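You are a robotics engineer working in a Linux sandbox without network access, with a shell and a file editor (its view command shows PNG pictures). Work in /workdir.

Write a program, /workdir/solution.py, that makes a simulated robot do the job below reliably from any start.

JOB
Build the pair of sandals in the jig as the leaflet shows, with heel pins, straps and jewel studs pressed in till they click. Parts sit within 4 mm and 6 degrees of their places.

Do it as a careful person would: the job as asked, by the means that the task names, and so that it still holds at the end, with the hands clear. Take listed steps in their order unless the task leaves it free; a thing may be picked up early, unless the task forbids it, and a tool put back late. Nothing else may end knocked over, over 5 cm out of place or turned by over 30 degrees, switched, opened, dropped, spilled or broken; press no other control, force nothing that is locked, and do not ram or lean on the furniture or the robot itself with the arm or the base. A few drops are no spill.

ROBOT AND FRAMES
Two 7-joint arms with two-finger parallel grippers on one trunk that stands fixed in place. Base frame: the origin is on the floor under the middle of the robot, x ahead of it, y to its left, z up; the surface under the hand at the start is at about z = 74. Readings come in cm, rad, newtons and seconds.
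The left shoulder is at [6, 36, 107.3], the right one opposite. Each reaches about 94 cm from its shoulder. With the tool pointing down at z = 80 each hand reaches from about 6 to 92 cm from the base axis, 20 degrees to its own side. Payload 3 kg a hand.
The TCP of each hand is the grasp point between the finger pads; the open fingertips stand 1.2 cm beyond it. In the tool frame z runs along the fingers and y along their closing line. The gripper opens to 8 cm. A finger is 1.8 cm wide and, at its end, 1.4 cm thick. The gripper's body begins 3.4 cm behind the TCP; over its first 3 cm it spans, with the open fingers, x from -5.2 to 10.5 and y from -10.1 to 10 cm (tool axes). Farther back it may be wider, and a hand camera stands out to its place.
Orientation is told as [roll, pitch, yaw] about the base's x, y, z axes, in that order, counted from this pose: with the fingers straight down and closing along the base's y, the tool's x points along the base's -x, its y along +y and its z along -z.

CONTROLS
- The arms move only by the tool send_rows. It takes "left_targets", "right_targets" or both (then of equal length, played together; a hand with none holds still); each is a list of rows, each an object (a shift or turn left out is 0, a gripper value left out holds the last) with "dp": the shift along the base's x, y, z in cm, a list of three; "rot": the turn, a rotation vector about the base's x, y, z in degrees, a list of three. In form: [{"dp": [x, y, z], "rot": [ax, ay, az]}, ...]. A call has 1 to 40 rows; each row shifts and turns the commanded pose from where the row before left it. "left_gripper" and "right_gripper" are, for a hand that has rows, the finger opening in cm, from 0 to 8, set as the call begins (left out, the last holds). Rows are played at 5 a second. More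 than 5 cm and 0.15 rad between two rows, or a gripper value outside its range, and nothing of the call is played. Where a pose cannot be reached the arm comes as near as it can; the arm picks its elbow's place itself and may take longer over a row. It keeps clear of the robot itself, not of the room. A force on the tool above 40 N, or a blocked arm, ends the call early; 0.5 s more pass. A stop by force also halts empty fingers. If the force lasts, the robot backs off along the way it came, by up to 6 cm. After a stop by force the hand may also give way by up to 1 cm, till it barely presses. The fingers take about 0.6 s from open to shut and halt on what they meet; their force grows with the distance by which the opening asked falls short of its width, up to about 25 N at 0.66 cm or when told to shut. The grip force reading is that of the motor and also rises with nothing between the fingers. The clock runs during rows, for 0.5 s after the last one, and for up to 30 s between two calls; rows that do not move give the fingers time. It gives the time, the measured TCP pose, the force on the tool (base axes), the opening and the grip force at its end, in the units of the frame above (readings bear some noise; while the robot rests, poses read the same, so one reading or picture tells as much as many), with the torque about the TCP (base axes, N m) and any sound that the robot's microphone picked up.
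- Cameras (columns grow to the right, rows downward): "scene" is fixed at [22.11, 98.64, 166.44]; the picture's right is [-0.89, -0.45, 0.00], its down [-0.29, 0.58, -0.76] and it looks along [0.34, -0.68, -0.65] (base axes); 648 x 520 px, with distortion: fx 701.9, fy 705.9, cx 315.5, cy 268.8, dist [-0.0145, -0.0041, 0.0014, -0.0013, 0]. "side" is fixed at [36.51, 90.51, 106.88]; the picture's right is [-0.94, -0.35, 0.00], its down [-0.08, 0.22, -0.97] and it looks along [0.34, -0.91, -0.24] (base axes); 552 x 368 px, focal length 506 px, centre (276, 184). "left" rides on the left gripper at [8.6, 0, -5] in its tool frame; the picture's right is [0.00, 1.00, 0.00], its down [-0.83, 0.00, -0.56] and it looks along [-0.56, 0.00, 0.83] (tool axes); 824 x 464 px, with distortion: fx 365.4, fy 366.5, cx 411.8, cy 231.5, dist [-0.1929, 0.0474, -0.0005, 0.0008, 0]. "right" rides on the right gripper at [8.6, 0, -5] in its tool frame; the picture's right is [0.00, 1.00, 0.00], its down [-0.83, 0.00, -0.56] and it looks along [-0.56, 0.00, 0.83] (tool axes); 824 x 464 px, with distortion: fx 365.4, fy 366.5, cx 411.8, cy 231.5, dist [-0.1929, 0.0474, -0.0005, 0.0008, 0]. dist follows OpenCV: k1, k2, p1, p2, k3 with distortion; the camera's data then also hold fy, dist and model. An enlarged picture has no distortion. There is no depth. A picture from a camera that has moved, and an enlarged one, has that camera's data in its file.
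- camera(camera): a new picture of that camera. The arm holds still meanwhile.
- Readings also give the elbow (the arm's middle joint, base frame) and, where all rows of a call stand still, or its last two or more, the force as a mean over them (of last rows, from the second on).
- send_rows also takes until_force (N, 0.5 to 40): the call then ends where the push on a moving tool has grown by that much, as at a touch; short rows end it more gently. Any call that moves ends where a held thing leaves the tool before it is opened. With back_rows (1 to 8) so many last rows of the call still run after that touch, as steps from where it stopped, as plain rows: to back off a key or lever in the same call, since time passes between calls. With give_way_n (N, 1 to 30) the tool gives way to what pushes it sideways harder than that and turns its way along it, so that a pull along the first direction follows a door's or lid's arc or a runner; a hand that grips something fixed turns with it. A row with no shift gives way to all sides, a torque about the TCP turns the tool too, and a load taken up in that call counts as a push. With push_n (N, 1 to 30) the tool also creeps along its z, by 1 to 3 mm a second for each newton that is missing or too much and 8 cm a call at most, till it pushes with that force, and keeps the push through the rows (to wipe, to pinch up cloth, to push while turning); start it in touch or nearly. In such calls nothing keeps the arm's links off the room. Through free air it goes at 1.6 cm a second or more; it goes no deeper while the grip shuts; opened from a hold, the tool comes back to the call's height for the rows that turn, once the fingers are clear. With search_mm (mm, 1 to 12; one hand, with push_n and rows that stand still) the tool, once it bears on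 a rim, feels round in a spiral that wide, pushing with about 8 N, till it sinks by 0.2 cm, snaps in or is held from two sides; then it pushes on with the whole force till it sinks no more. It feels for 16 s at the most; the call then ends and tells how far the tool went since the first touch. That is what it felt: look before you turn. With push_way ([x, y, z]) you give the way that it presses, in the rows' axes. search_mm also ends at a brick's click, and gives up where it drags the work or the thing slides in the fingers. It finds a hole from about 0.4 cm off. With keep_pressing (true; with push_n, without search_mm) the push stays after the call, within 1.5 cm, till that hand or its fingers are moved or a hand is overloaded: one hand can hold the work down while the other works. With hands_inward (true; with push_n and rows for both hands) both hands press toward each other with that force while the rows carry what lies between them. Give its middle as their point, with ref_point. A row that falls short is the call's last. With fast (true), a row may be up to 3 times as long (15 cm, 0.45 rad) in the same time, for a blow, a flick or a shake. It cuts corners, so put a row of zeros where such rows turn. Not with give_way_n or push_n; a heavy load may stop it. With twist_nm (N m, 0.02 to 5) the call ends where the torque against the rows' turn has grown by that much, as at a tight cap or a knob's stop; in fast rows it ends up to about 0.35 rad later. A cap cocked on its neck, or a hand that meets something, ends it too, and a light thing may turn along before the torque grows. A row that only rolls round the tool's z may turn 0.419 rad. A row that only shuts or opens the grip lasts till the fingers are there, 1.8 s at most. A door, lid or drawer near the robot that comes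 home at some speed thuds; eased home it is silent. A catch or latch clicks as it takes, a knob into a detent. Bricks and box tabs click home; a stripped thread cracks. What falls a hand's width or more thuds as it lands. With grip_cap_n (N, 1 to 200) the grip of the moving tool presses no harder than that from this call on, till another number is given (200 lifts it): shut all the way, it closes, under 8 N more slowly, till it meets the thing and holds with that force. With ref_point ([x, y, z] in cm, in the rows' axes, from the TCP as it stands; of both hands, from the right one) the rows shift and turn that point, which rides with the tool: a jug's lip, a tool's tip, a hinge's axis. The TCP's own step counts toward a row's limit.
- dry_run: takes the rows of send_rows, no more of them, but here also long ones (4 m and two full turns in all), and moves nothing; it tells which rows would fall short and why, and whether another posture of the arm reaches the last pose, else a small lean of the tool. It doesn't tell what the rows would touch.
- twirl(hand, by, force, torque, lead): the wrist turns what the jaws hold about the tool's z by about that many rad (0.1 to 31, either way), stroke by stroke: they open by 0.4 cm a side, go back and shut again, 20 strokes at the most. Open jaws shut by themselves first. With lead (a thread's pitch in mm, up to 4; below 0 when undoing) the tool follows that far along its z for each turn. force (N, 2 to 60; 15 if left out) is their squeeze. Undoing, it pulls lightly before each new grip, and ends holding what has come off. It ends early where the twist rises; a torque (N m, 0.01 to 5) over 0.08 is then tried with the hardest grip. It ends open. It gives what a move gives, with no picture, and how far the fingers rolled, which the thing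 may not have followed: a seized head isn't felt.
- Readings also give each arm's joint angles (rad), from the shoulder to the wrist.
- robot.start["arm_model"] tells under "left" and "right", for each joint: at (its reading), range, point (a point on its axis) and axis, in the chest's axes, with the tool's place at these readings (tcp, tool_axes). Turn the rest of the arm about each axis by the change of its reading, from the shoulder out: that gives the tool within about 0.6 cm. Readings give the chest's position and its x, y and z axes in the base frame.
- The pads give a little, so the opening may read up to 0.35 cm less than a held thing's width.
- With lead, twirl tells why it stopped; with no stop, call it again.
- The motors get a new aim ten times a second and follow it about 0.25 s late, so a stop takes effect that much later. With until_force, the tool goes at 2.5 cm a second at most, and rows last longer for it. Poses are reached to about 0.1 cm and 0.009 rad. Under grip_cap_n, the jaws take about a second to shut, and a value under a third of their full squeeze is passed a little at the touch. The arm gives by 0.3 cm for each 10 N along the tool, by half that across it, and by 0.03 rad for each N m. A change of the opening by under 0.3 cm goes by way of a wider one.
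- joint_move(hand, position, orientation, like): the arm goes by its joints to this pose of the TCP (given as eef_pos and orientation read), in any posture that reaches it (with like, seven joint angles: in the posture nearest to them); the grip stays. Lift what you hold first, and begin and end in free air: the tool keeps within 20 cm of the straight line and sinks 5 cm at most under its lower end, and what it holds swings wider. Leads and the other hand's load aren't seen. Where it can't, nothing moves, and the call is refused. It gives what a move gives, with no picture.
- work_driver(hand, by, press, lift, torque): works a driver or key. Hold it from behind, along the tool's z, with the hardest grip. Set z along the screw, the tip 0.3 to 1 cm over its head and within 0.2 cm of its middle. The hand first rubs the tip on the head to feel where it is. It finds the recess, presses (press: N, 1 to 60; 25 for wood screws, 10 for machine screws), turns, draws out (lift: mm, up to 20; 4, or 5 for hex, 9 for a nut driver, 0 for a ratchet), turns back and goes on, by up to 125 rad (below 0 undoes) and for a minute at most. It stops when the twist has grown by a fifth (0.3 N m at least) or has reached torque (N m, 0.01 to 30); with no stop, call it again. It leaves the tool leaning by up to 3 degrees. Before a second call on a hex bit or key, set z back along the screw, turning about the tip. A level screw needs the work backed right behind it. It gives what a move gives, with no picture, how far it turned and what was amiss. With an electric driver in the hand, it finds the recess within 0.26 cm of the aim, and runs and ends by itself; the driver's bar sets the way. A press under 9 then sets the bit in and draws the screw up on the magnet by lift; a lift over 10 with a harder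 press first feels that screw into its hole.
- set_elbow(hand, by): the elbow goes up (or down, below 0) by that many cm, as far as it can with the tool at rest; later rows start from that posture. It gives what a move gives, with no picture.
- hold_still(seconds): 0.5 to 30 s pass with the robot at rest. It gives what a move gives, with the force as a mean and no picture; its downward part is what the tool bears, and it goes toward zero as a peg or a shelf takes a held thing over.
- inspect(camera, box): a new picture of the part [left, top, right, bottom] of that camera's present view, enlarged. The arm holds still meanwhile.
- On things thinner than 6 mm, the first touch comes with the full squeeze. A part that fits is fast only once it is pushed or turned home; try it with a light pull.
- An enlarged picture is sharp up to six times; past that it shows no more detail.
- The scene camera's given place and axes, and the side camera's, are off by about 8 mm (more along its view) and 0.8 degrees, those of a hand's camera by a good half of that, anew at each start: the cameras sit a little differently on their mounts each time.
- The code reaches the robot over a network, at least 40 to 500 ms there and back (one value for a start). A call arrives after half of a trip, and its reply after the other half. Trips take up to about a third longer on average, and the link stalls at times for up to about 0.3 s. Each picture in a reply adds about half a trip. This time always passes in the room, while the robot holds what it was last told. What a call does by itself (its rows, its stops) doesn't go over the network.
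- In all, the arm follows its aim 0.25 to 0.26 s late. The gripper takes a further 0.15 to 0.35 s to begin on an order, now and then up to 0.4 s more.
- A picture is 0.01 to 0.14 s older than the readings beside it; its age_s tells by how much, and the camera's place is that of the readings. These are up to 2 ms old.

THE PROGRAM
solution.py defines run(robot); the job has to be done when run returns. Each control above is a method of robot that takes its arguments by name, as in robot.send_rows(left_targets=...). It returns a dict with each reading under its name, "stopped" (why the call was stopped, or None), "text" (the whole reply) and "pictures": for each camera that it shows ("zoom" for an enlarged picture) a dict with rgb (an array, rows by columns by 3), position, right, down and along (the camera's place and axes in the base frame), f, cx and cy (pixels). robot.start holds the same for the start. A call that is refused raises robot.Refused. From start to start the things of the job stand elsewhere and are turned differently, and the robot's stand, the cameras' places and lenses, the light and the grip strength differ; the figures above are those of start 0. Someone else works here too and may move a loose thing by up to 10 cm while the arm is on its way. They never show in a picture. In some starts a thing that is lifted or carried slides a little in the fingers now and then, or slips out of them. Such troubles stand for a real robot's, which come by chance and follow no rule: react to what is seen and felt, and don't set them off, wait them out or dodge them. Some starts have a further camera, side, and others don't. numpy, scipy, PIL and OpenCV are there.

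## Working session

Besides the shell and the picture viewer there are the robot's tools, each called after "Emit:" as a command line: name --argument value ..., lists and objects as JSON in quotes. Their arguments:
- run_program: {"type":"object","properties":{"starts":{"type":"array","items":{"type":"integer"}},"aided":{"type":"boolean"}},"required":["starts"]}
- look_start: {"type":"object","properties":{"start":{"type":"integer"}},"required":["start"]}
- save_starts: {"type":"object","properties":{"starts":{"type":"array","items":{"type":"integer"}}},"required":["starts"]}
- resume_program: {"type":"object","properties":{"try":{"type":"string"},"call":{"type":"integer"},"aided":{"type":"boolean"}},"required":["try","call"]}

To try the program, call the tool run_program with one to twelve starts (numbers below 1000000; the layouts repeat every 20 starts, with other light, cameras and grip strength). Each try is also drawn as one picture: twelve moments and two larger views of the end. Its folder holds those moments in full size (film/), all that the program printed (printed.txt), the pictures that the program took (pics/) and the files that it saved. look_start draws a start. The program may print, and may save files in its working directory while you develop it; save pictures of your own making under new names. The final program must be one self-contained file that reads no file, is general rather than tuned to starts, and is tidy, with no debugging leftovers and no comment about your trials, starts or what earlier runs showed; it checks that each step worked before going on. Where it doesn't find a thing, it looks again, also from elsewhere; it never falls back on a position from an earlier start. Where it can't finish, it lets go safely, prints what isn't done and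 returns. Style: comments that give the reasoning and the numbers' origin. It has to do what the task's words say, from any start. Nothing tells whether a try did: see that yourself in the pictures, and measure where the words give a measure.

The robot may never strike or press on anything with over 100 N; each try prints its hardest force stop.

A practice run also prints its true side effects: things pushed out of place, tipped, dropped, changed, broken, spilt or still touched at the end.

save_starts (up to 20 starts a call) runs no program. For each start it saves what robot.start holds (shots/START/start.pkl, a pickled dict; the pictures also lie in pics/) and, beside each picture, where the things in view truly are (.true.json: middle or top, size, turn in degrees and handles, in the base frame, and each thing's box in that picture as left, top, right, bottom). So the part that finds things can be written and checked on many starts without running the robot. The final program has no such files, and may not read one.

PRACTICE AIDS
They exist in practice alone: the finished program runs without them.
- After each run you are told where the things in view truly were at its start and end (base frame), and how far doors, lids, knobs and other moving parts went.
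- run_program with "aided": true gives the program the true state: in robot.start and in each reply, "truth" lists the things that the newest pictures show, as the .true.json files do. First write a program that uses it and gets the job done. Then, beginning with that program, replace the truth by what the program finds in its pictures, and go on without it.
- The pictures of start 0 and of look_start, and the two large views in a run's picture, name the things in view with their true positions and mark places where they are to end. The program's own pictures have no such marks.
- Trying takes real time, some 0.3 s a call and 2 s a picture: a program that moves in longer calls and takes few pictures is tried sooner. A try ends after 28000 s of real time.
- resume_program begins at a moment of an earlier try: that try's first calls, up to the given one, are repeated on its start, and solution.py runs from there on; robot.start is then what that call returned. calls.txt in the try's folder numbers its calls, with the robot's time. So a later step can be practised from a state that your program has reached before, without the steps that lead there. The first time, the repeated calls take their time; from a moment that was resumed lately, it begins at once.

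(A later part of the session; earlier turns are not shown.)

```bash
cd /workdir && cat src/h_work.py src/i_job.py
```

```text
# ---------------------------------------------------------------- handling a part

JIG_SHAPE = Shape(JIG + STEEL, step=0.15)
TOUCH = 5       # N; well over the force reading's noise of about 1 N, and too little to do harm
HOVER = 1.6     # cm between a part and its support while the two are measured


class Worker(Cell):
    """Picks parts up, passes them on, lays them aside, seats them and presses them home."""

    def pick(self, part, hold):
        arm = hold.arm
        self.go(arm, shifted(hold.tool @ pose(-RUN_IN * Z), 3 * Z), hold.opening)
        tool = self.confirm(part, arm) @ hold.tool
        self.close_on(part, hold, tool)
        arm.load = Load(part, inverse(arm.tool()) @ part.at, hold.number, hold.width)
        if arm.follow([shifted(arm.tool(), 2.2 * Z)], 0.5, until_force=15) and arm.tool()[2, 3] < tool[2, 3] + 1.5:
            self.let_go(arm, hold.opening)
            raise Trouble(f"the {part.name} is caught on something")
        if self.measure_load(arm, [arm.look(apply(arm.tool() @ arm.load.at, part.shape.hull))]) < 0.35:
            arm.follow([tool], 0.4, until_force=TOUCH)
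            self.let_go(arm, hold.opening)
            raise Trouble(f"the {part.name} isn't in the hand as it should be")

    def confirm(self, part, arm):
        """Checks from just above it that a part still lies as it did; returns the small shift in its reading."""
        view = arm.look(apply(part.at, part.shape.hull))
        blockers = self.bench.blockers(self.resting(part), part.centre())
        _, score, visible = fit(part.shape, part.at, [view], NARROWING[2:], slack(0.08, 1.5), blockers)
        reading = self.bench.read_again(part, part.views[:3] + [view])
        new = twin(part.shape, reading.at, part.at)
        if (score < 0.45 and visible > 0.2) or apart(part.shape, part.at, new) > 0.4:
            part.score, part.examined = 0, False
            raise Trouble(f"the {part.name} doesn't lie as it did")
        change, part.at = new @ inverse(part.at), new
        return change

    def close_on(self, part, hold, tool):
        """Brings the open fingers round a part and shuts them. They may touch what it lies on."""
        arm = hold.arm
        arm.move([tool @ pose(-RUN_IN * Z)], 1.5)
        if arm.follow([tool], 0.45, until_force=TOUCH):
            short = apply(inverse(arm.tool()), tool[:3, 3])[2]
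            if short > 0.4:
                self.rise(arm, RUN_IN - short)
                raise Trouble(f"the fingers met something on their way to the {part.name}")
            tool = tool @ pose(-(max(short, 0) + 0.04) * Z)
        arm.settle(tool)
        arm.follow([], opening=0, rest=3)
        if not hold.width - 0.45 < arm.read("opening") < hold.width + 0.3:
            arm.follow([], opening=max(hold.opening, arm.read("opening") + 0.5), rest=3)
            self.rise(arm, RUN_IN)
            raise Trouble(f"the fingers didn't close on the {part.name} as they should")

    def let_go(self, arm, opening):
        """Opens the fingers and takes them away; the part stays where the hand had it."""
        part = arm.load.part
        part.at, part.score, part.examined, arm.load = arm.tool() @ arm.load.at, 0, False, None
        arm.follow([], opening=max(opening, arm.read("opening") + 0.5), rest=3)
        self.rise(arm, RUN_IN)

    def measure_load(self, arm, views):
        """Finds how a part really sits in the hand, and tells how much of its outline bears that out.

        If it isn't as expected it has slid along the pads or turned about the closing line.
        """
        part, tool = arm.load.part, arm.tool()
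        blockers = self.bench.blockers(self.resting(), tool[:3, 3]) + [a.triangles() for a in self.arms]
        slips = [pose()] + [pose(rotation=turn(Y, degrees)) for degrees in (7, -7, 15, -15, 30, -30)]
        slips += [pose(shift) for shift in (0.8 * Z, 0.8 * X, -0.8 * X, -0.8 * Z)]
        best = None
        for slip in slips:
            found = fit(part.shape, tool @ slip @ arm.load.at, views, NARROWING[1:], slack((0.4, 0.15, 0.4), (4, 10, 4), tool[:3, :3]),
                        blockers, tool[:3, 3])
            if best is None or found[1] > best[1] + 0.05:
                best = found
            if best[1] > SEEN:
                break
        if best[1] > 0.35:
            part.at = twin(part.shape, best[0], tool @ arm.load.at)
            arm.load = arm.load._replace(at=inverse(tool) @ part.at)
        return best[1]

    def lay_down(self, hold):
        """Lowers the held part till it touches the table, and lets go."""
        arm, part = hold.arm, hold.arm.load.part
        down = shifted(hold.tool, -Z * apply(hold.tool @ arm.load.at, part.shape.hull)[:, 2].min())
        down = shifted(down, Z * max(-headroom(self.ground(), down[None], hold.opening)[0], 0))
        self.go(arm, shifted(down, 2 * Z))
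        arm.follow([down], 0.3, until_force=3)
        self.let_go(arm, hold.opening)
        level = settled(part.name, part.at, self.ground(part))
        part.at, part.laid = part.at if level is None else level, part.laid + 1

    def pass_on(self, plan):
        """One hand holds the part out, and the other takes it."""
        giver, taker, part = plan.pick.arm, plan.put.arm, plan.pick.arm.load.part
        out, take = plan.meeting @ plan.pick.grip, plan.meeting @ plan.put.grip
        self.park(taker)
        self.go(giver, out)
        self.approach(taker, take @ pose(-6 * Z), plan.put.opening)
        hull = apply(giver.tool() @ giver.load.at, part.shape.hull)
        if self.measure_load(giver, [arm.look(hull) for arm in self.arms]) < 0.4:
            taker.move([take @ pose(-14 * Z)])
            raise Trouble(f"the {part.name} isn't in the hand as it should be")
        self.close_on(part, plan.put, twin(part.shape, part.at, plan.meeting) @ plan.put.grip)
        taker.load, giver.load = Load(part, inverse(taker.tool()) @ part.at, plan.put.number, plan.put.width), None
        giver.follow([], opening=plan.pick.width + 2 * GAP, rest=3)
        giver.move([giver.tool() @ pose(-3 * Z)], 1)
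        giver.move([giver.tool() @ pose(-9 * Z)])
        self.park(giver)
        if self.measure_load(taker, [taker.look(apply(part.at, part.shape.hull))]) < 0.35:
            raise Trouble(f"the {part.name} isn't in the hand as it should be")

    def approach(self, arm, goal, opening):
        """Goes to a pose close to the other hand, the last stretch along the fingers."""
        path = arm.route(goal @ pose(-9 * Z), self.ground(), self.other(arm).tool())
        if not path:
            raise Trouble(f"there is no clear way for the {arm.hand} hand")
        arm.move(path + [goal], opening=opening)

    def aim(self, seat, hold, height):
        """The tool's pose that has the held part so high over its seat."""
        load = hold.arm.load
        return shifted(twin(load.part.shape, seat.pose(), hold.tool @ load.at), height * Z) @ inverse(load.at)

    def measure_both(self, seat, arm):
        """Measures a part and its support in the same two pictures, so that the cameras' errors cancel."""
        part, support = arm.load.part, seat.support.part if seat.support else None
        part.at = arm.tool() @ arm.load.at
        focus = np.r_[apply(part.at, part.shape.hull), self.surroundings(seat)]
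        views = [a.look(focus, 0.7) for a in self.arms]
        if self.measure_load(arm, views) < 0.4:
            raise Trouble(f"the {part.name} isn't in the hand as it should be")
        blockers = self.bench.blockers(self.resting(support), seat.nominal[:3, 3]) + [a.triangles() for a in self.arms]
        blockers.append(part.triangles())
        if support:
            at, score, _ = fit(support.shape, support.at, views, NARROWING[2:], slack(0.12, (0.3, 0.3, 1.5)), blockers,
                               seat.nominal[:3, 3])
            if score < 0.35:
                raise Trouble(f"the {seat.support} doesn't lie as it did")
            support.at = at
        else:
            seat.jig = fit(JIG_SHAPE, pose(), views, NARROWING[3:], slack(0.06, 0.05), blockers[1:], seat.nominal[:3, 3])[0]
        return views

    def surroundings(self, seat):
        """The support's edges within 5 cm of a seat."""
        edges = apply(seat.support.part.at, seat.support.part.shape.edge) if seat.support else JIG_SHAPE.edge
        return edges[np.linalg.norm(edges - seat.nominal[:3, 3], axis=1) < 5]

    def insert(self, seat, hold):
        """Lines the held part up over its seat and lowers it in; the other hand's camera watches from the side."""
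        arm, part, step = hold.arm, hold.arm.load.part, seat.step
        self.go(arm, self.aim(seat, hold, step.entry + HOVER))
        part.at = arm.tool() @ arm.load.at
        wanted = np.r_[apply(part.at, part.shape.edge[::1 + len(part.shape.edge) // 300]), self.surroundings(seat)[::2] + 0.05 * Z]
        blockers = self.bench.blockers(self.resting(), part.centre()) + [arm.triangles()]
        self.take_vantage(self.other(arm), wanted, blockers, [(arm.tool() @ CAMERA)[:3, 3]], (32, 40), (45, 57, 68))
        for _ in range(4):
            self.measure_both(seat, arm)
            above = self.aim(seat, hold, step.entry + HOVER)
            if arm.misses(above) > 0.5:
                arm.move([above], 1)
                continue
            ground, width = self.ground(), arm.load.width
            room = min(headroom(ground, self.aim(seat, hold, 0)[None], opening)[0] for opening in (width, hold.opening))
            lift = max(step.lifts[0], -room - 0.04)
            if lift > step.lifts[-1] + 0.12:
                raise Trouble(f"the fingers would be in the way of the {part.name}")
            ready = self.aim(seat, hold, step.entry + 0.3)
            arm.move([ready], 0.8)
            arm.settle(ready)
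            arm.follow([self.aim(seat, hold, lift - 0.04)], max(0.12, step.entry / 12), until_force=TOUCH)
            height = (arm.tool() @ arm.load.at - seat.pose())[2, 3]
            if height < max(lift + 0.2, step.entry - step.guide):
                return self.let_go(arm, hold.opening)
            arm.move([self.aim(seat, hold, step.entry + HOVER)], 0.6)
        raise Trouble(f"the {part.name} won't go in")

    def inspect_seat(self, seat, part):
        """Where a part is after it was let go, as both cameras see it: how far beside its seat, and how far above."""
        views = [arm.look(apply(part.at, part.shape.hull), 1.5) for arm in self.arms]
        blockers = self.bench.blockers(self.resting(part), part.centre()) + [arm.triangles() for arm in self.arms]
        place = twin(part.shape, seat.pose(), part.at)
        at, score, _ = max((fit(part.shape, start, views, NARROWING[1:], slack(0.3, 3), blockers)
                            for start in (place, blend(place, part.at, 0.5), part.at)), key=lambda found: found[1])
        if score < 0.45:
            raise Trouble(f"the {part.name} isn't in its place")
        part.at, part.views = twin(part.shape, at, place), views
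        moved = apply(part.at, part.shape.hull) - apply(place, part.shape.hull)
        if part.shape.symmetry == ROUND:
            moved = apply(part.at, part.shape.hull) - apply(twin(part.shape, place, part.at), part.shape.hull)
        return np.linalg.norm(moved[:, :2], axis=1).max(), moved[:, 2].max()

    def press(self, arm, part, force):
        """Presses on a part's top with the shut fingers, and tells whether it clicked."""
        top = apply(part.at, (0, 0, SHAPES[part.name].skin[np.hypot(*part.shape.skin[:, :2].T) < 1.2, 2].max()))
        tools = np.array([pose(top + FINGERTIP * Z, turn(Z, heading) @ TOOL_DOWN) for heading in range(-165, 181, 15)])
        joints, strain = arm.solve(tools, self.ground())
        cost = strain + 0.3 * np.abs(joints - arm.read("joint angles")).max(axis=1)
        cost += 10 * (headroom(self.ground(part), pose(-0.5 * Z) @ tools, 0, 0.3) < 0) + 10 * (hands_gap(tools, self.other(arm).tool()) < 1)
        tool = tools[cost.argmin()]
        arm.move([shifted(tool, Z * max(arm.tool()[2, 3] - tool[2, 3], 2)), shifted(tool, 0.6 * Z)], 2, opening=0, rest=3)
        self.link.heard = ""
        arm.follow([shifted(tool, -Z * (0.3 + (part.at[2, 3] - self.home_height)))], 0.3, until_force=TOUCH)
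        arm.follow([], rest=12, push_n=force)
        arm.move([shifted(arm.tool(), 4 * Z)], 1.5)
        arm.follow([], opening=8)
        return "click" in self.link.heard


# ---------------------------------------------------------------- the order of the work

def on_jig(part):
    """Whether a part lies on the jig, or so near that it would be in the way of the fingers."""
    x, y, _ = part.points().T
    return ((x > -5) & (x < 22) & (np.abs(y) < 11)).any()


class Job(Worker):
    """Fills the seats in the leaflet's order, and makes good what goes wrong on the way."""

    def __init__(self, robot):
        super().__init__(robot)
        self.seats = []
        for step, side in itertools.product(STEPS, HANDS):
            self.seats.append(Seat(step, side, self.seats))

    def begin(self):
        views = self.survey()
        self.calibrate(views)
        self.take_stock(views, *AREA)

    def work(self):
        """Makes one move after another; after a setback it first finds out how things stand."""
        setbacks = 0
        while setbacks < 20:
            try:
                self.put_right()
                seat = next((seat for seat in self.seats if not seat.part), None)
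                if seat is None:
                    return
                self.advance(seat)
            except (Trouble, self.link.robot.Refused) as trouble:
                print("Setback:", trouble)
                setbacks += 1
                if isinstance(trouble, Dropped):
                    self.bench.parts.remove(trouble.arm.load.part)
                    self.lost.append(trouble.arm.tool()[:3, 3])
                    trouble.arm.load = None

    def put_right(self):
        """Frees the hands, and looks at whatever may no longer be where it was."""
        for arm in self.arms:
            if arm.load:
                holds = table_holds(arm.load.part, self.ground(), arm, np.array([arm.load.number]))
                self.lay_down(min(holds.values(), key=lambda hold: hold.cost))
        for part in self.loose():
            if part.score < CLEAR and not part.examined:
                self.examine(part)
        self.find_lost()

    def advance(self, seat):
        """One move toward filling a seat."""
        parts = [part for part in self.loose() if part.name == seat.name]
        if not parts:
            self.bench.phantoms.clear()
            self.take_stock(self.survey(), *AREA)
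            if seat.name not in [part.name for part in self.loose()]:
                raise Trouble(f"no {seat.name} is to be seen")
            return
        part = max(parts, key=lambda p: 100 * on_jig(p) + SIDE[seat.side] * p.centre()[1])
        in_the_way = [other for other in self.loose() if other is not part and on_jig(other)]
        if in_the_way:
            self.move_part(max(in_the_way, key=lambda p: p.points()[:, 2].max()))
        else:
            self.move_part(part, seat)

    def move_part(self, part, seat=None, waiting=()):
        """Takes a part to its seat, or aside if there is none; or first takes away a part that is in its way."""
        if not part.examined and part.name in ("shank", "stud"):     # the overview shows too little of them
            return self.examine(part)
        neighbours = sorted((p for p in self.loose() if p is not part and p not in waiting),
                            key=lambda p: cKDTree(p.points()).query(part.points()[::5])[0].min())[:4]
        for other in neighbours:
            points = part.points()
            if (BARE_TABLE.bearing([other]).at(points, 0) > points[:, 2] + 0.5).mean() > 0.02:
                return self.move_part(other, None, (*waiting, part))
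        for plan, goal in self.plans(part, seat)[:5]:
            if self.within_reach(plan):
                return self.carry_out(part, plan, goal)
        for without in [[other] for other in neighbours] + [neighbours]:
            if without and self.plans(part, seat, without):
                return self.move_part(without[0], None, (*waiting, part))
        raise Trouble(f"the hands can't get at the {part.name}")

    def plans(self, part, seat, without=()):
        """The ways to move a part, best first, each with the seat at which it ends, if it does."""
        grips, ground = grips_of(part.name), self.ground(part, *without)
        picks = grips.holds(part.at, ground, self.arms)
        for key, hold in picks.items():
            repeats = sum(np.abs(hold.grip - grip).max() < 0.5 for grip in part.failures)
            picks[key] = hold._replace(cost=hold.cost + 0.7 * repeats)
        plans = []
        if seat:
            puts = grips.holds(seat.pose(), ground, self.arms, seat.step.lifts, upright=3)
            plans = [(plan.cost, plan, seat) for plan in grips.plans(picks, puts)]
            if not puts:
                return []
        if min([plan[0] for plan in plans], default=np.inf) > 4:
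            for arm in self.arms:
                among = np.array([hold.number for hold in grips.cheapest(picks, arm, 50)], int)
                aside = table_holds(part, self.ground(*without), arm, among) if len(among) else {}
                plans += [(plan.cost + 3 + 3 * part.laid, plan, None) for plan in grips.plans(picks, aside)]
                if seat and len(among):
                    plans += [(plan.cost + 2.5, plan, seat) for plan in grips.handovers(picks, puts, arm, self.other(arm), ground)]
        kept = []
        for _, plan, goal in sorted(plans, key=lambda plan: plan[0]):
            if all(plan.pick.arm is not k.pick.arm or np.linalg.norm(turn_between(plan.pick.tool, k.pick.tool)) > 0.2 for k, _ in kept):
                kept.append((plan, goal))
        return kept[:8]

    def within_reach(self, plan):
        """Asks the robot whether the arm can follow the whole way; its own choice of posture decides that."""
        arm, ground = plan.pick.arm, self.ground()
        self.park(self.other(arm))
        end = plan.put.tool if plan.meeting is None else plan.meeting @ plan.pick.grip
        there, onward = arm.route(plan.pick.tool, ground), arm.route(end, ground, start=plan.pick.tool)
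        return bool(there and onward) and arm.can_follow(there + onward)

    def carry_out(self, part, plan, seat):
        part.failures.append(plan.pick.grip)
        try:
            self.pick(part, plan.pick)
        except Trouble:
            part.score, part.examined = 0, False
            raise
        if plan.meeting is not None:
            self.pass_on(plan)
        if seat:
            self.insert(seat, plan.put)
            self.finish(seat, part, plan.put.arm)
        else:
            self.lay_down(plan.put)
        part.failures.pop()

    def finish(self, seat, part, arm):
        """Checks a part that has been put in, and presses it home if it is one that clicks."""
        beside, above = self.inspect_seat(seat, part)
        self.home_height = seat.nominal[2, 3]
        if beside > 0.35:
            raise Trouble(f"the {part.name} lies beside its place")
        if seat.name in SNAPS:
            clicked = self.press(arm, part, 28)
            beside, above = self.inspect_seat(seat, part)
        elif above > 0.15:
            self.press(arm, part, 8)
            beside, above = self.inspect_seat(seat, part)
        if beside > 0.35 or above > 0.2:
            raise Trouble(f"the {part.name} isn't down in its place")
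        seat.part, part.fitted = part, True
        print("Done:", seat)


def run(robot):
    job = Job(robot)
    job.begin()
    job.work()
    for arm in job.arms:
        job.park(arm)
```

```bash
cd /workdir && cat src/d_search.py
```

```text
# ---------------------------------------------------------------- finding loose parts

HUES = ("black", "beige", "grey", "brown", "blue", "gold", "edge")
SEEN = 0.6      # the least score at which a part counts as seen; wrong readings score about 0.2 to 0.5
CLEAR = 0.76    # from this score on, no look-alike is to be feared
NARROWING = (0.8, 0.5, 0.3, 0.2, 0.12, 0.08)        # cm to each side of an edge in which a fit looks for it


class Ground:
    """Height of the highest thing at each spot of the table, in cells of 0.1 cm."""

    CELL, CORNER, SIZE = 0.1, np.array([-36.0, -72.0]), (920, 1440)

    def __init__(self, solids):
        self.heights, self.widened = np.zeros(self.SIZE, np.float32), {}
        layers = []
        for solid in solids:
            count = 1 if np.allclose(solid[0, :, :2], solid[-1, :, :2], atol=0.3) else 100
            rings = np.linspace(solid[0], solid[-1], count + 1)
            layers += [(upper[0, 2], lower) for lower, upper in zip(rings, rings[1:])]
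        for height, outline in sorted(layers, key=lambda layer: layer[0]):
            cv2.fillConvexPoly(self.heights, self.cells(outline)[:, ::-1].astype(np.int32), float(height))

    def bearing(self, parts):
        """This ground with parts lying on it."""
        other = copy.copy(self)
        other.heights, other.widened = self.heights.copy(), {}
        for part in parts:
            cloud = apply(part.at, part.shape.cloud)
            np.maximum.at(other.heights, tuple(self.cells(cloud).T), np.float32(cloud[:, 2]))
        return other

    def cells(self, points):
        return np.clip(((points[..., :2] - self.CORNER) / self.CELL + 0.5).astype(int), 0, np.array(self.SIZE) - 1)

    def at(self, points, within):
        """The greatest height within so many cm of each point, or the least if within is negative."""
        size = 2 * round(abs(within) / self.CELL) + 1
        if (within > 0, size) not in self.widened:
            disc = cv2.getStructuringElement(cv2.MORPH_ELLIPSE if size < 16 else cv2.MORPH_RECT, (size, size))
            self.widened[within > 0, size] = (cv2.dilate if within > 0 else cv2.erode)(self.heights, disc)
        cells = self.cells(points)
        return self.widened[within > 0, size][cells[..., 0], cells[..., 1]]


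def spins(shape, degrees=15):
    """The turns about its own axis after which a part is the same."""
    return [pose(rotation=turn(Z, spin)) for spin in np.arange(0, 360, max(360 / shape.symmetry, degrees))]


def twin(shape, at, like):
    """Of the poses in which a part looks the same, the one nearest to another pose."""
    if shape.symmetry == ROUND:
        return pose(at[:3, 3], align(like[:3, 2], at[:3, 2]) @ like[:3, :3])
    return max((at @ spin for spin in spins(shape)), key=lambda other: np.sum(other[:3, :3] * like[:3, :3]))


def stable(shape, down):
    """A part rests with this way down if tipping it 7 degrees to any side lifts its middle."""
    corners = shape.hull - shape.middle
    tipped = unit(down + 0.12 * ring(circle(0, 0, 1, 8), 0) @ align(Z, down).T)
    return (corners @ tipped.T).max(axis=0).min() > (corners @ down).max()


def stances(shape):
    """The ways in which a part can rest, as rotations from upright. Upright, as in a rack, comes first."""
    corners, downs = shape.hull - shape.middle, [-Z]
    for down in sorted(ConvexHull(corners).equations[:, :3], key=lambda d: (corners @ d).max()):
        if stable(shape, down):
            if shape.symmetry == ROUND:
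                down = np.array([np.hypot(*down[:2]), 0, down[2]])
            twins = [down, down * [-1, -1, 1]][:shape.symmetry]
            if min(angle(other, downs).min() for other in twins) > (12 if shape.radius > 5 else 30):
                downs.append(down)
    return [align(down, -Z) for down in downs]


class Template:
    """What the colour volume should hold round a part in one stance, measured from its anchor.

    Mostly the faces that look upward count: the steep ones of a shiny part mirror the bench. A fringe
    beside the part has to lack its colour, so that it doesn't match inside something larger. Polished
    steel may take on any colour, so there the upper edges count as much, and one of them is the anchor.
    """

    def __init__(self, shape, stance, count):
        skin = shape.skin @ stance.T
        hues = np.array([HUES.index(c) for c in shape.colours])[shape.skin_solid]
        up = (shape.skin_normal @ stance.T)[:, 2]
        weight = np.cumsum(np.maximum(up + 0.25, 0) ** 2)
        inner = np.searchsorted(weight, (np.arange(count) + 0.5) / count * weight[-1])
        around = (skin[inner][:, None] + ring(circle(0, 0, 0.9, 6), 0)).reshape(-1, 3)
        outer = np.nonzero(cKDTree(skin[:, :2]).query(around[:, :2])[0] > 0.55)[0]
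        outer = outer[np.linspace(0, len(outer) - 1, count // 2).astype(int)]
        points, self.hues = np.r_[skin[inner], around[outer]], np.r_[hues[inner], hues[inner[outer // 6]]]
        self.weights = np.float32([1 / count] * count + [-1 / count] * len(outer))
        self.hue = np.bincount(hues[inner]).argmax()
        if shape.polished:
            upper = shape.edge[shape.sharp & (np.maximum(shape.normal1 @ stance[2], shape.normal2 @ stance[2]) > 0.5)]
            upper = upper[np.linspace(0, len(upper) - 1, count).astype(int)] @ stance.T
            self.hue = HUES.index("edge")
            points, self.hues = np.r_[points, upper], np.r_[self.hues, [self.hue] * count]
            self.hues[count:count + len(outer)] = self.hue
            self.weights = np.r_[self.weights * np.repeat([0.3, 1], [count, len(outer)]), [0.7 / count] * count]
        own = points[(self.hues == self.hue) & (self.weights > 0)]
        anchor = own[np.linalg.norm(own - own.mean(axis=0), axis=1).argmin()]
        self.points, self.height, self.part = points - anchor, anchor[2] - skin[:, 2].min(), pose(-anchor, stance)


STANCES = {name: stances(shape) for name, shape in SHAPES.items()}
PROPPED = {"shank": [turn(Y, degrees) for degrees in (-32, 14, 28, 180, 142)]}      # it often leans on a rack
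TEMPLATES = {name: [(Template(shape, s, 36), Template(shape, s, 140)) for s in STANCES[name] + PROPPED.get(name, [])]
             for name, shape in SHAPES.items()}


class Volume:
    """For each colour and each spot over the table: 1 if all views show that colour there, -1 if all
    show bare bench. Another part's colour counts as 0, for that part may only stand in front, and so
    does whatever the bench or a known part accounts for."""

    CELL, SPARE = 0.35, 12      # spare layers below and above keep a template's points inside

    def __init__(self, views, low, high, bench, known):
        self.low = np.array([low[0], low[1], -self.SPARE * self.CELL])
        rows, columns = np.ceil((np.array(high) - low) / self.CELL).astype(int)
        heights = np.arange(0, 8.5, self.CELL)
        total = np.zeros((2, len(heights), rows, columns, 4), np.float32)
        for view in views:
            votes, tops = self.votes(view, bench, known)
            halves = [np.ascontiguousarray(half) for half in np.split(votes, 2, axis=2)]
            lens = np.array([[view.f, 0, view.cx], [0, view.f, view.cy], [0, 0, 3]]) / 3 @ view.pose[:3, :3].T
            for layer, height in enumerate(heights):
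                plane = lens @ np.c_[Y * self.CELL, X * self.CELL, np.r_[low, height] - view.pose[:3, 3]]
                for sums, half in zip(total, halves):
                    sums[layer] += cv2.warpPerspective(cv2.copyTo(half, np.uint8(tops < height + 0.5)), plane,
                                                       (columns, rows), flags=cv2.WARP_INVERSE_MAP | cv2.INTER_LINEAR)
        total = np.concatenate(np.moveaxis(total, -1, 1))
        self.values = np.zeros((len(HUES), len(heights) + 2 * self.SPARE, rows, columns), np.float32)
        self.values[:, :self.SPARE - 1] = -1
        self.values[:, self.SPARE:-self.SPARE] = total[:-1] / np.maximum(total[-1], 1.5 * 255)
        # Edges are thin, so they get a halo by which a rough guess can find them.
        self.values[-1] = (self.values[-1] + ndimage.maximum_filter(self.values[-1], (5, 3, 3))) / 2
        self.strides = np.array([columns, 1, rows * columns])

    def votes(self, view, bench, known):
        """For every third pixel the colours' chances and its worth, and the height of the fixed thing there."""
        scale = 0.8 * view.f / view.pose[2, 3]
        margin = int(0.5 * scale) + 3
        if view.votes is None:
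            depths, clutter = view.depths(bench.triangles), view.depths(mesh(bench.clutter))
            rays = view.rays(np.moveaxis(np.indices(depths.shape)[::-1], 0, -1) * 3)
            tops = view.pose[2, 3] + rays[..., 2] / (rays @ view.pose[:3, 2]) * depths
            # A far view is coarse, and the leaflets' drawings have every colour of the kit.
            plain = ~ndimage.binary_dilation((clutter <= depths) & (clutter < 500), iterations=2)
            worth = np.clip(-30 * rays[..., 2] / view.pose[2, 3], 0, 1.2) * (rays[..., 2] < -0.2) * plain * view.valid[::3, ::3]
            bare = np.float32(view.coat(("green", "jig", "wood")))
            steps = view.steps(scale, self.CELL) * 510 - 255
            steps[view.cover(list(BENCH.corners[np.unique(BENCH.ends[BENCH.sharp], axis=0)]) + MARKINGS, margin) & (steps > -40)] = -40
            coats = [view.coat((hue,)) - bare for hue in HUES[:-1]] + [steps, np.full_like(bare, 255)]
            view.votes = np.float32(np.stack([cv2.blur(c, (3, 3))[::3, ::3] * worth for c in coats], axis=-1)), tops
        votes = view.votes[0].copy()
        for part in known:
            cover = view.cover([apply(part.at, part.shape.hull)], margin)[::3, ::3]
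            for hue in map(HUES.index, part.shape.paint + ("edge",)):
                votes[cover, hue] = np.minimum(votes[cover, hue], -0.15 * votes[cover, -1])
        return votes, view.votes[1]

    def cells(self, offsets):
        return np.rint(offsets / self.CELL).astype(np.int32) @ self.strides

    def match(self, template, cells):
        return self.values.take(cells + template.hues * self.values[0].size, mode="clip") @ template.weights

    def seeds(self, hue, spacing):
        """The spot that has a colour most clearly, out of each small block that has it at all."""
        layer, row, column = np.nonzero(self.values[hue] > 0.25)
        spots = (np.c_[row, column, layer] * self.CELL + self.low)[np.argsort(-self.values[hue, layer, row, column])]
        return spots[np.unique(np.floor(spots / spacing) @ [1, 1e3, 1e6], return_index=True)[1]]

    def guesses(self, name, ground, most):
        """Likely poses of a part: every turn of every stance at every spot of its colour, then refined."""
        shape, rough = SHAPES[name], []
        for number, (coarse, fine) in enumerate(TEMPLATES[name]):
            spots = self.seeds(coarse.hue, 1.05 if shape.radius > 8 else 0.7)
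            lowest, give = spots[:, 2] - coarse.height, 0.5 + 0.2 * shape.radius
            spots = spots[(lowest > -give) & (lowest < ground.at(spots, min(shape.radius, 6)) + give) & (ground.at(spots, 0) < 11)]
            span = 360 / shape.symmetry if abs(coarse.part[2, 2]) > 0.99 else 360
            turns = Rotation.from_rotvec(np.outer(np.arange(0, span, min(30, 60 / shape.radius)), Z), degrees=True).as_matrix()
            cells = self.cells(spots - self.low)[:, None]
            scores = np.array([self.match(coarse, cells + self.cells(coarse.points @ t.T)) for t in turns])
            best = [np.unravel_index(flat, scores.shape) for flat in np.argsort(-scores.ravel())[:300]]
            rough += [(scores[t, s], pose(spots[s], turns[t]) @ fine.part, number) for t, s in best if scores[t, s] > 0.1]
        refined = [(*self.refine(shape, TEMPLATES[name][number][1], at), number)
                   for _, at, number in varied(shape, rough, 1.2, 3 * most)]
        return [at for score, at, _ in varied(shape, refined, 0.6, most) if score > 0.2]

    def refine(self, shape, template, at):
        """Climbs to the best match nearby: tries small moves at random and follows the best tenth."""
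        at, random = at @ inverse(template.part), np.random.default_rng(0)
        for size in (1, 1, 0.8, 0.6, 0.45, 0.3):
            steps = random.normal(size=(90, 6)) * size * np.r_[0.3, 0.3, 0.3, [min(0.2, 0.9 / shape.radius)] * 3]
            turns = Rotation.from_rotvec(steps[:, 3:]).as_matrix() @ at[:3, :3]
            points = template.points @ turns.transpose(0, 2, 1) + (at[:3, 3] + steps[:, :3])[:, None]
            scores = self.match(template, self.cells(points - self.low))
            best = np.argsort(-scores)[:8]
            at = twisted(at, steps[best].mean(axis=0), at[:3, 3])
        return scores[best].mean(), at @ template.part


def apart(shape, a, b):
    """How far a part's ends lie apart in two poses (b may be many); turns that look alike don't count."""
    ends = np.c_[shape.centre + np.r_[np.eye(3), -np.eye(3)] * shape.radius * 0.7, np.ones(6)].T
    ends = ends[:, 2::3] if shape.symmetry == ROUND else ends
    twins = [ends, ends * [[-1], [-1], [1], [1]]][:shape.symmetry]
    return np.min([np.linalg.norm(a @ ends - b @ other, axis=-2).mean(axis=-1) for other in twins], axis=0)


def varied(shape, guesses, distance, most):
    """The best of these (score, pose, stance) that lie apart from one another.

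    Some places and stances match more easily than others, so each counts less once it has had a turn.
    """
    if not guesses:
        return []
    scores, poses, numbers = (np.array(column) for column in zip(*guesses))
    middles, kept = (poses @ np.r_[shape.centre, 1])[:, :2], []
    while len(kept) < most and np.isfinite(scores.max()):
        best = scores.argmax()
        kept.append(guesses[best])
        near, alike = np.linalg.norm(middles - middles[best], axis=1) < 1 + shape.radius / 2, numbers == numbers[best]
        scores = np.where(apart(shape, poses[best], poses) > distance, scores - near * (0.05 + 0.06 * alike), -np.inf)
    return kept


def settled(name, at, ground):
    """The pose in which a part would rest on level ground, if it is within 25 degrees of one."""
    shape, down = SHAPES[name], -at[2, :3]
    downs = np.array([-stance[2] @ spin[:3, :3].T for stance in STANCES[name] for spin in spins(shape, 5)])
    nearest = downs[angle(downs, down).argmin()]
    if angle(nearest, down) > 25:
        return None
    middle = apply(at, shape.centre)
    at = pose(middle, align(at[:3, :3] @ nearest, -Z)) @ shifted(at, -middle)
    points = apply(at, shape.points)
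    return shifted(at, -Z * np.clip((points[:, 2] - ground.at(points, 0)).min(), -0.6, 0.6))


def painted(shape, at, views, blockers):
    """The share of a part's visible, upward faces that the views show in the part's own colours."""
    shown = weight = 0.0
    some = np.s_[::max(1, len(shape.skin) // 150)]
    normals = shape.skin_normal[some] @ at[:3, :3].T
    points = apply(at, shape.skin[some]) + 0.03 * normals
    for view in views:
        facing = dots(normals, unit(view.pose[:3, 3] - points))
        index = np.nonzero((facing > 0.2) & view.shows(points))[0]
        if len(index):
            index = index[~view.hides(points[index], np.concatenate([apply(at, shape.triangles), *blockers]))]
            worth = facing[index] * np.maximum(normals[index, 2] + 0.25, 0.1) ** 2
            shown += worth @ view.look_up(view.coat(shape.paint), view.project(points[index])) / 255
            weight += worth.sum()
    return shown / max(weight, 1e-6)


def best_views(shape, at, views, blockers, most):
    """The views that show most of a part, and largest."""
    points = apply(at, shape.skin[::max(1, len(shape.skin) // 24)]) + 0.15 * Z
    worth = []
    for view in views:
        shown = points[view.shows(points)]
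        clear = (~view.hides(shown, np.concatenate(blockers))).sum() / len(points) if len(shown) else 0
        worth.append(clear ** 2 * min(view.f / np.linalg.norm(points[0] - view.pose[:3, 3]), 40) * (clear > 0.3))
    return [views[i] for i in np.argsort(worth)[::-1][:most] if worth[i] > 0]


class Part:
    """One part of the kit where it was last seen, with the share of its outline that was found there."""

    def __init__(self, name, at, score=0, views=()):
        self.name, self.shape, self.at, self.score, self.views = name, SHAPES[name], at, score, list(views)
        self.fitted = self.examined = False
        self.laid = 0           # how often it has been laid aside
        self.failures = []      # the grips that went wrong on it

    def adopt(self, reading):
        self.name, self.shape, self.at, self.score, self.views = reading.name, reading.shape, reading.at, reading.score, reading.views

    def points(self):
        return apply(self.at, self.shape.points)

    def triangles(self):
        return apply(self.at, self.shape.triangles)

    def centre(self):
        return apply(self.at, self.shape.centre)

    def overlaps(self, other):
        """Whether one of the two takes up room of the other, as two readings of one thing do."""
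        if np.linalg.norm(self.centre() - other.centre()) > self.shape.radius + other.shape.radius:
            return False
        a, b = self.points(), other.points()
        return max((cKDTree(a).query(b)[0] < 0.3).mean(), (cKDTree(b).query(a)[0] < 0.3).mean()) > 0.17


def look_alikes(part, wanted):
    """Other readings of the same blob: the part turned end for end or over, and its sister part."""
    sisters = {"left": "right", "right": "left", "tall": "low", "low": "tall"}
    first, *rest = part.name.split()
    names = {part.name, " ".join([sisters.get(first, first)] + rest)}
    slope = turn(Y, np.degrees(np.arctan(-np.polyfit(*part.shape.skin[:, ::2].T, 1)[0])) * (part.shape.radius > 5))
    half_turns = [np.eye(3)] + [turn(axis, 180) for axis in slope.T][:1 if part.shape.symmetry > 1 else 3]
    slides = (0, -1.2, 1.2) if part.shape.polished else (0,)        # its long, straight edges fit at any of these
    return [(name, part.at @ pose(part.shape.middle + slide * slope[:, 0], half) @ pose(-SHAPES[name].middle))
            for name in sorted(names & set(wanted)) for half in half_turns for slide in slides]


class Bench:
    """What is known of the work place, in the bench's frame."""

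    def __init__(self):
        self.parts, self.phantoms = [], []      # phantoms: finds that a closer look didn't bear out
        self.put_up(leaflet(-25, 25))

    def put_up(self, stand):
        self.clutter = CLUTTER + [stand]
        self.triangles, self.bare = mesh(JIG + WOOD + self.clutter), Ground(JIG + STEEL + WOOD + self.clutter)
        self.solid = Ground(JIG + BOARDS + RESTS + self.clutter)        # less the holders, whose holes a part may stand in

    def find_leaflet(self, views):
        """The leaflet behind the jig isn't fixed to the racks; till it is found it is taken to be wider."""
        shape = Shape([leaflet(-21, 21)], colours=["grey"], step=0.5)
        known = slack((0.7, 0.7, 0.01), (0.01, 0.01, 2))
        at, score, _ = max((fit(shape, pose((0, y, 0)), views, (0.8, 0.5, 0.3, 0.2, 0.12), known, [mesh(WOOD)])
                            for y in np.arange(-4.8, 5, 1.2)), key=lambda found: found[1])
        if score > 0.45:
            self.put_up(apply(at, leaflet(-21.4, 21.4)))

    def missing(self):
        return list((collections.Counter(KIT) - collections.Counter(part.name for part in self.parts)).elements())

    def others(self, *parts):
        return [p for p in self.parts if p not in parts]

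    def blockers(self, parts, near):
        """Triangles of the fixed things, and of those parts that are close enough to hide this point."""
        return [self.triangles] + [p.triangles() for p in parts if np.linalg.norm(p.centre() - near) < p.shape.radius + 12]

    def judge(self, name, at, views, others, ground, tilt=15):
        """Fits a guess to the pictures. It scores less if it has the wrong colour, floats or sinks in."""
        shape = SHAPES[name]
        blockers = self.blockers(others, apply(at, shape.centre))
        views = best_views(shape, at, views, blockers, 4)
        if len(views) < 2:
            return Part(name, at, 0, views)
        at, edges, visible = fit(shape, at, views, NARROWING, slack(0.6, (tilt, tilt, 15)), blockers)
        points = apply(at, shape.points)
        floats, sinks = (points[:, 2] - ground.at(points, 0.3)).min(), (self.solid.at(points, -0.5) - points[:, 2]).max()
        rests = np.interp(max(floats, sinks), [0.25, 1], [1, 0.5])
        colour = np.interp(painted(shape, at, views, blockers), [0.2, 0.55], [0.9 if shape.polished else 0.5, 1])
        return Part(name, at, edges * rests * colour * np.interp(visible, [0.2, 0.6], [0.6, 1]), views)

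    def best_reading(self, find, readings, views, others, ground):
        """Tries other readings of a find; one that rests on level ground is the likelier."""
        scored = [(find.score, find)]
        for name, at in readings:
            level = settled(name, at, ground)
            tries = [(0.04, level, 0.3)] * (level is not None) + [(0, at, 15)] * bool(level is None or SHAPES[name].radius > 4)
            for bonus, start, tilt in tries:
                part = self.judge(name, start, views, others, ground, tilt)
                scored.append((part.score + bonus, part))
        return max(scored, key=lambda reading: reading[0])[1]

    def read_again(self, part, views, thorough=False):
        """A new reading of a known part; a thorough one also weighs its look-alikes."""
        others = self.others(part)
        ground, names = self.bare.bearing(others), self.missing() + [part.name]
        find = self.judge(part.name, part.at, views, others, ground)
        readings = look_alikes(find, names) if thorough else [(find.name, find.at)]
        return self.best_reading(find, readings, views, others, ground)

    def search(self, views, low, high):
        """Adds the missing parts that lie between two corners, the clearest first, and returns the doubtful finds.

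        What is found is taken out of the colour volume, so that fainter things stand out in the next pass.
        """
        def new(find):
            return find.name in self.missing() and not any(map(find.overlaps, self.parts)) and not any(
                p.name == find.name and apart(p.shape, p.at, find.at) < 1 for p in self.phantoms)

        explained, finds = None, []
        for needed, most in ((CLEAR, 2), (0.68, 5), (SEEN, 12)):
            wanted = self.missing()
            if wanted and explained != len(self.parts):
                explained, volume = len(self.parts), Volume(views, low, high, self, self.parts)
                ground = self.bare.bearing(self.parts)
            finds = [self.judge(name, at, views, self.parts, ground) for name in sorted(set(wanted))
                     for at in volume.guesses(name, ground, most + wanted.count(name))]
            finds.sort(key=lambda p: -p.score)
            for find in finds:
                if find.score > needed - 0.22 and new(find):
                    best = self.best_reading(find, look_alikes(find, self.missing()), views, self.parts, ground)
                    if best.score > needed and new(best):
                        self.parts.append(best)
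        return list(filter(new, finds))
```

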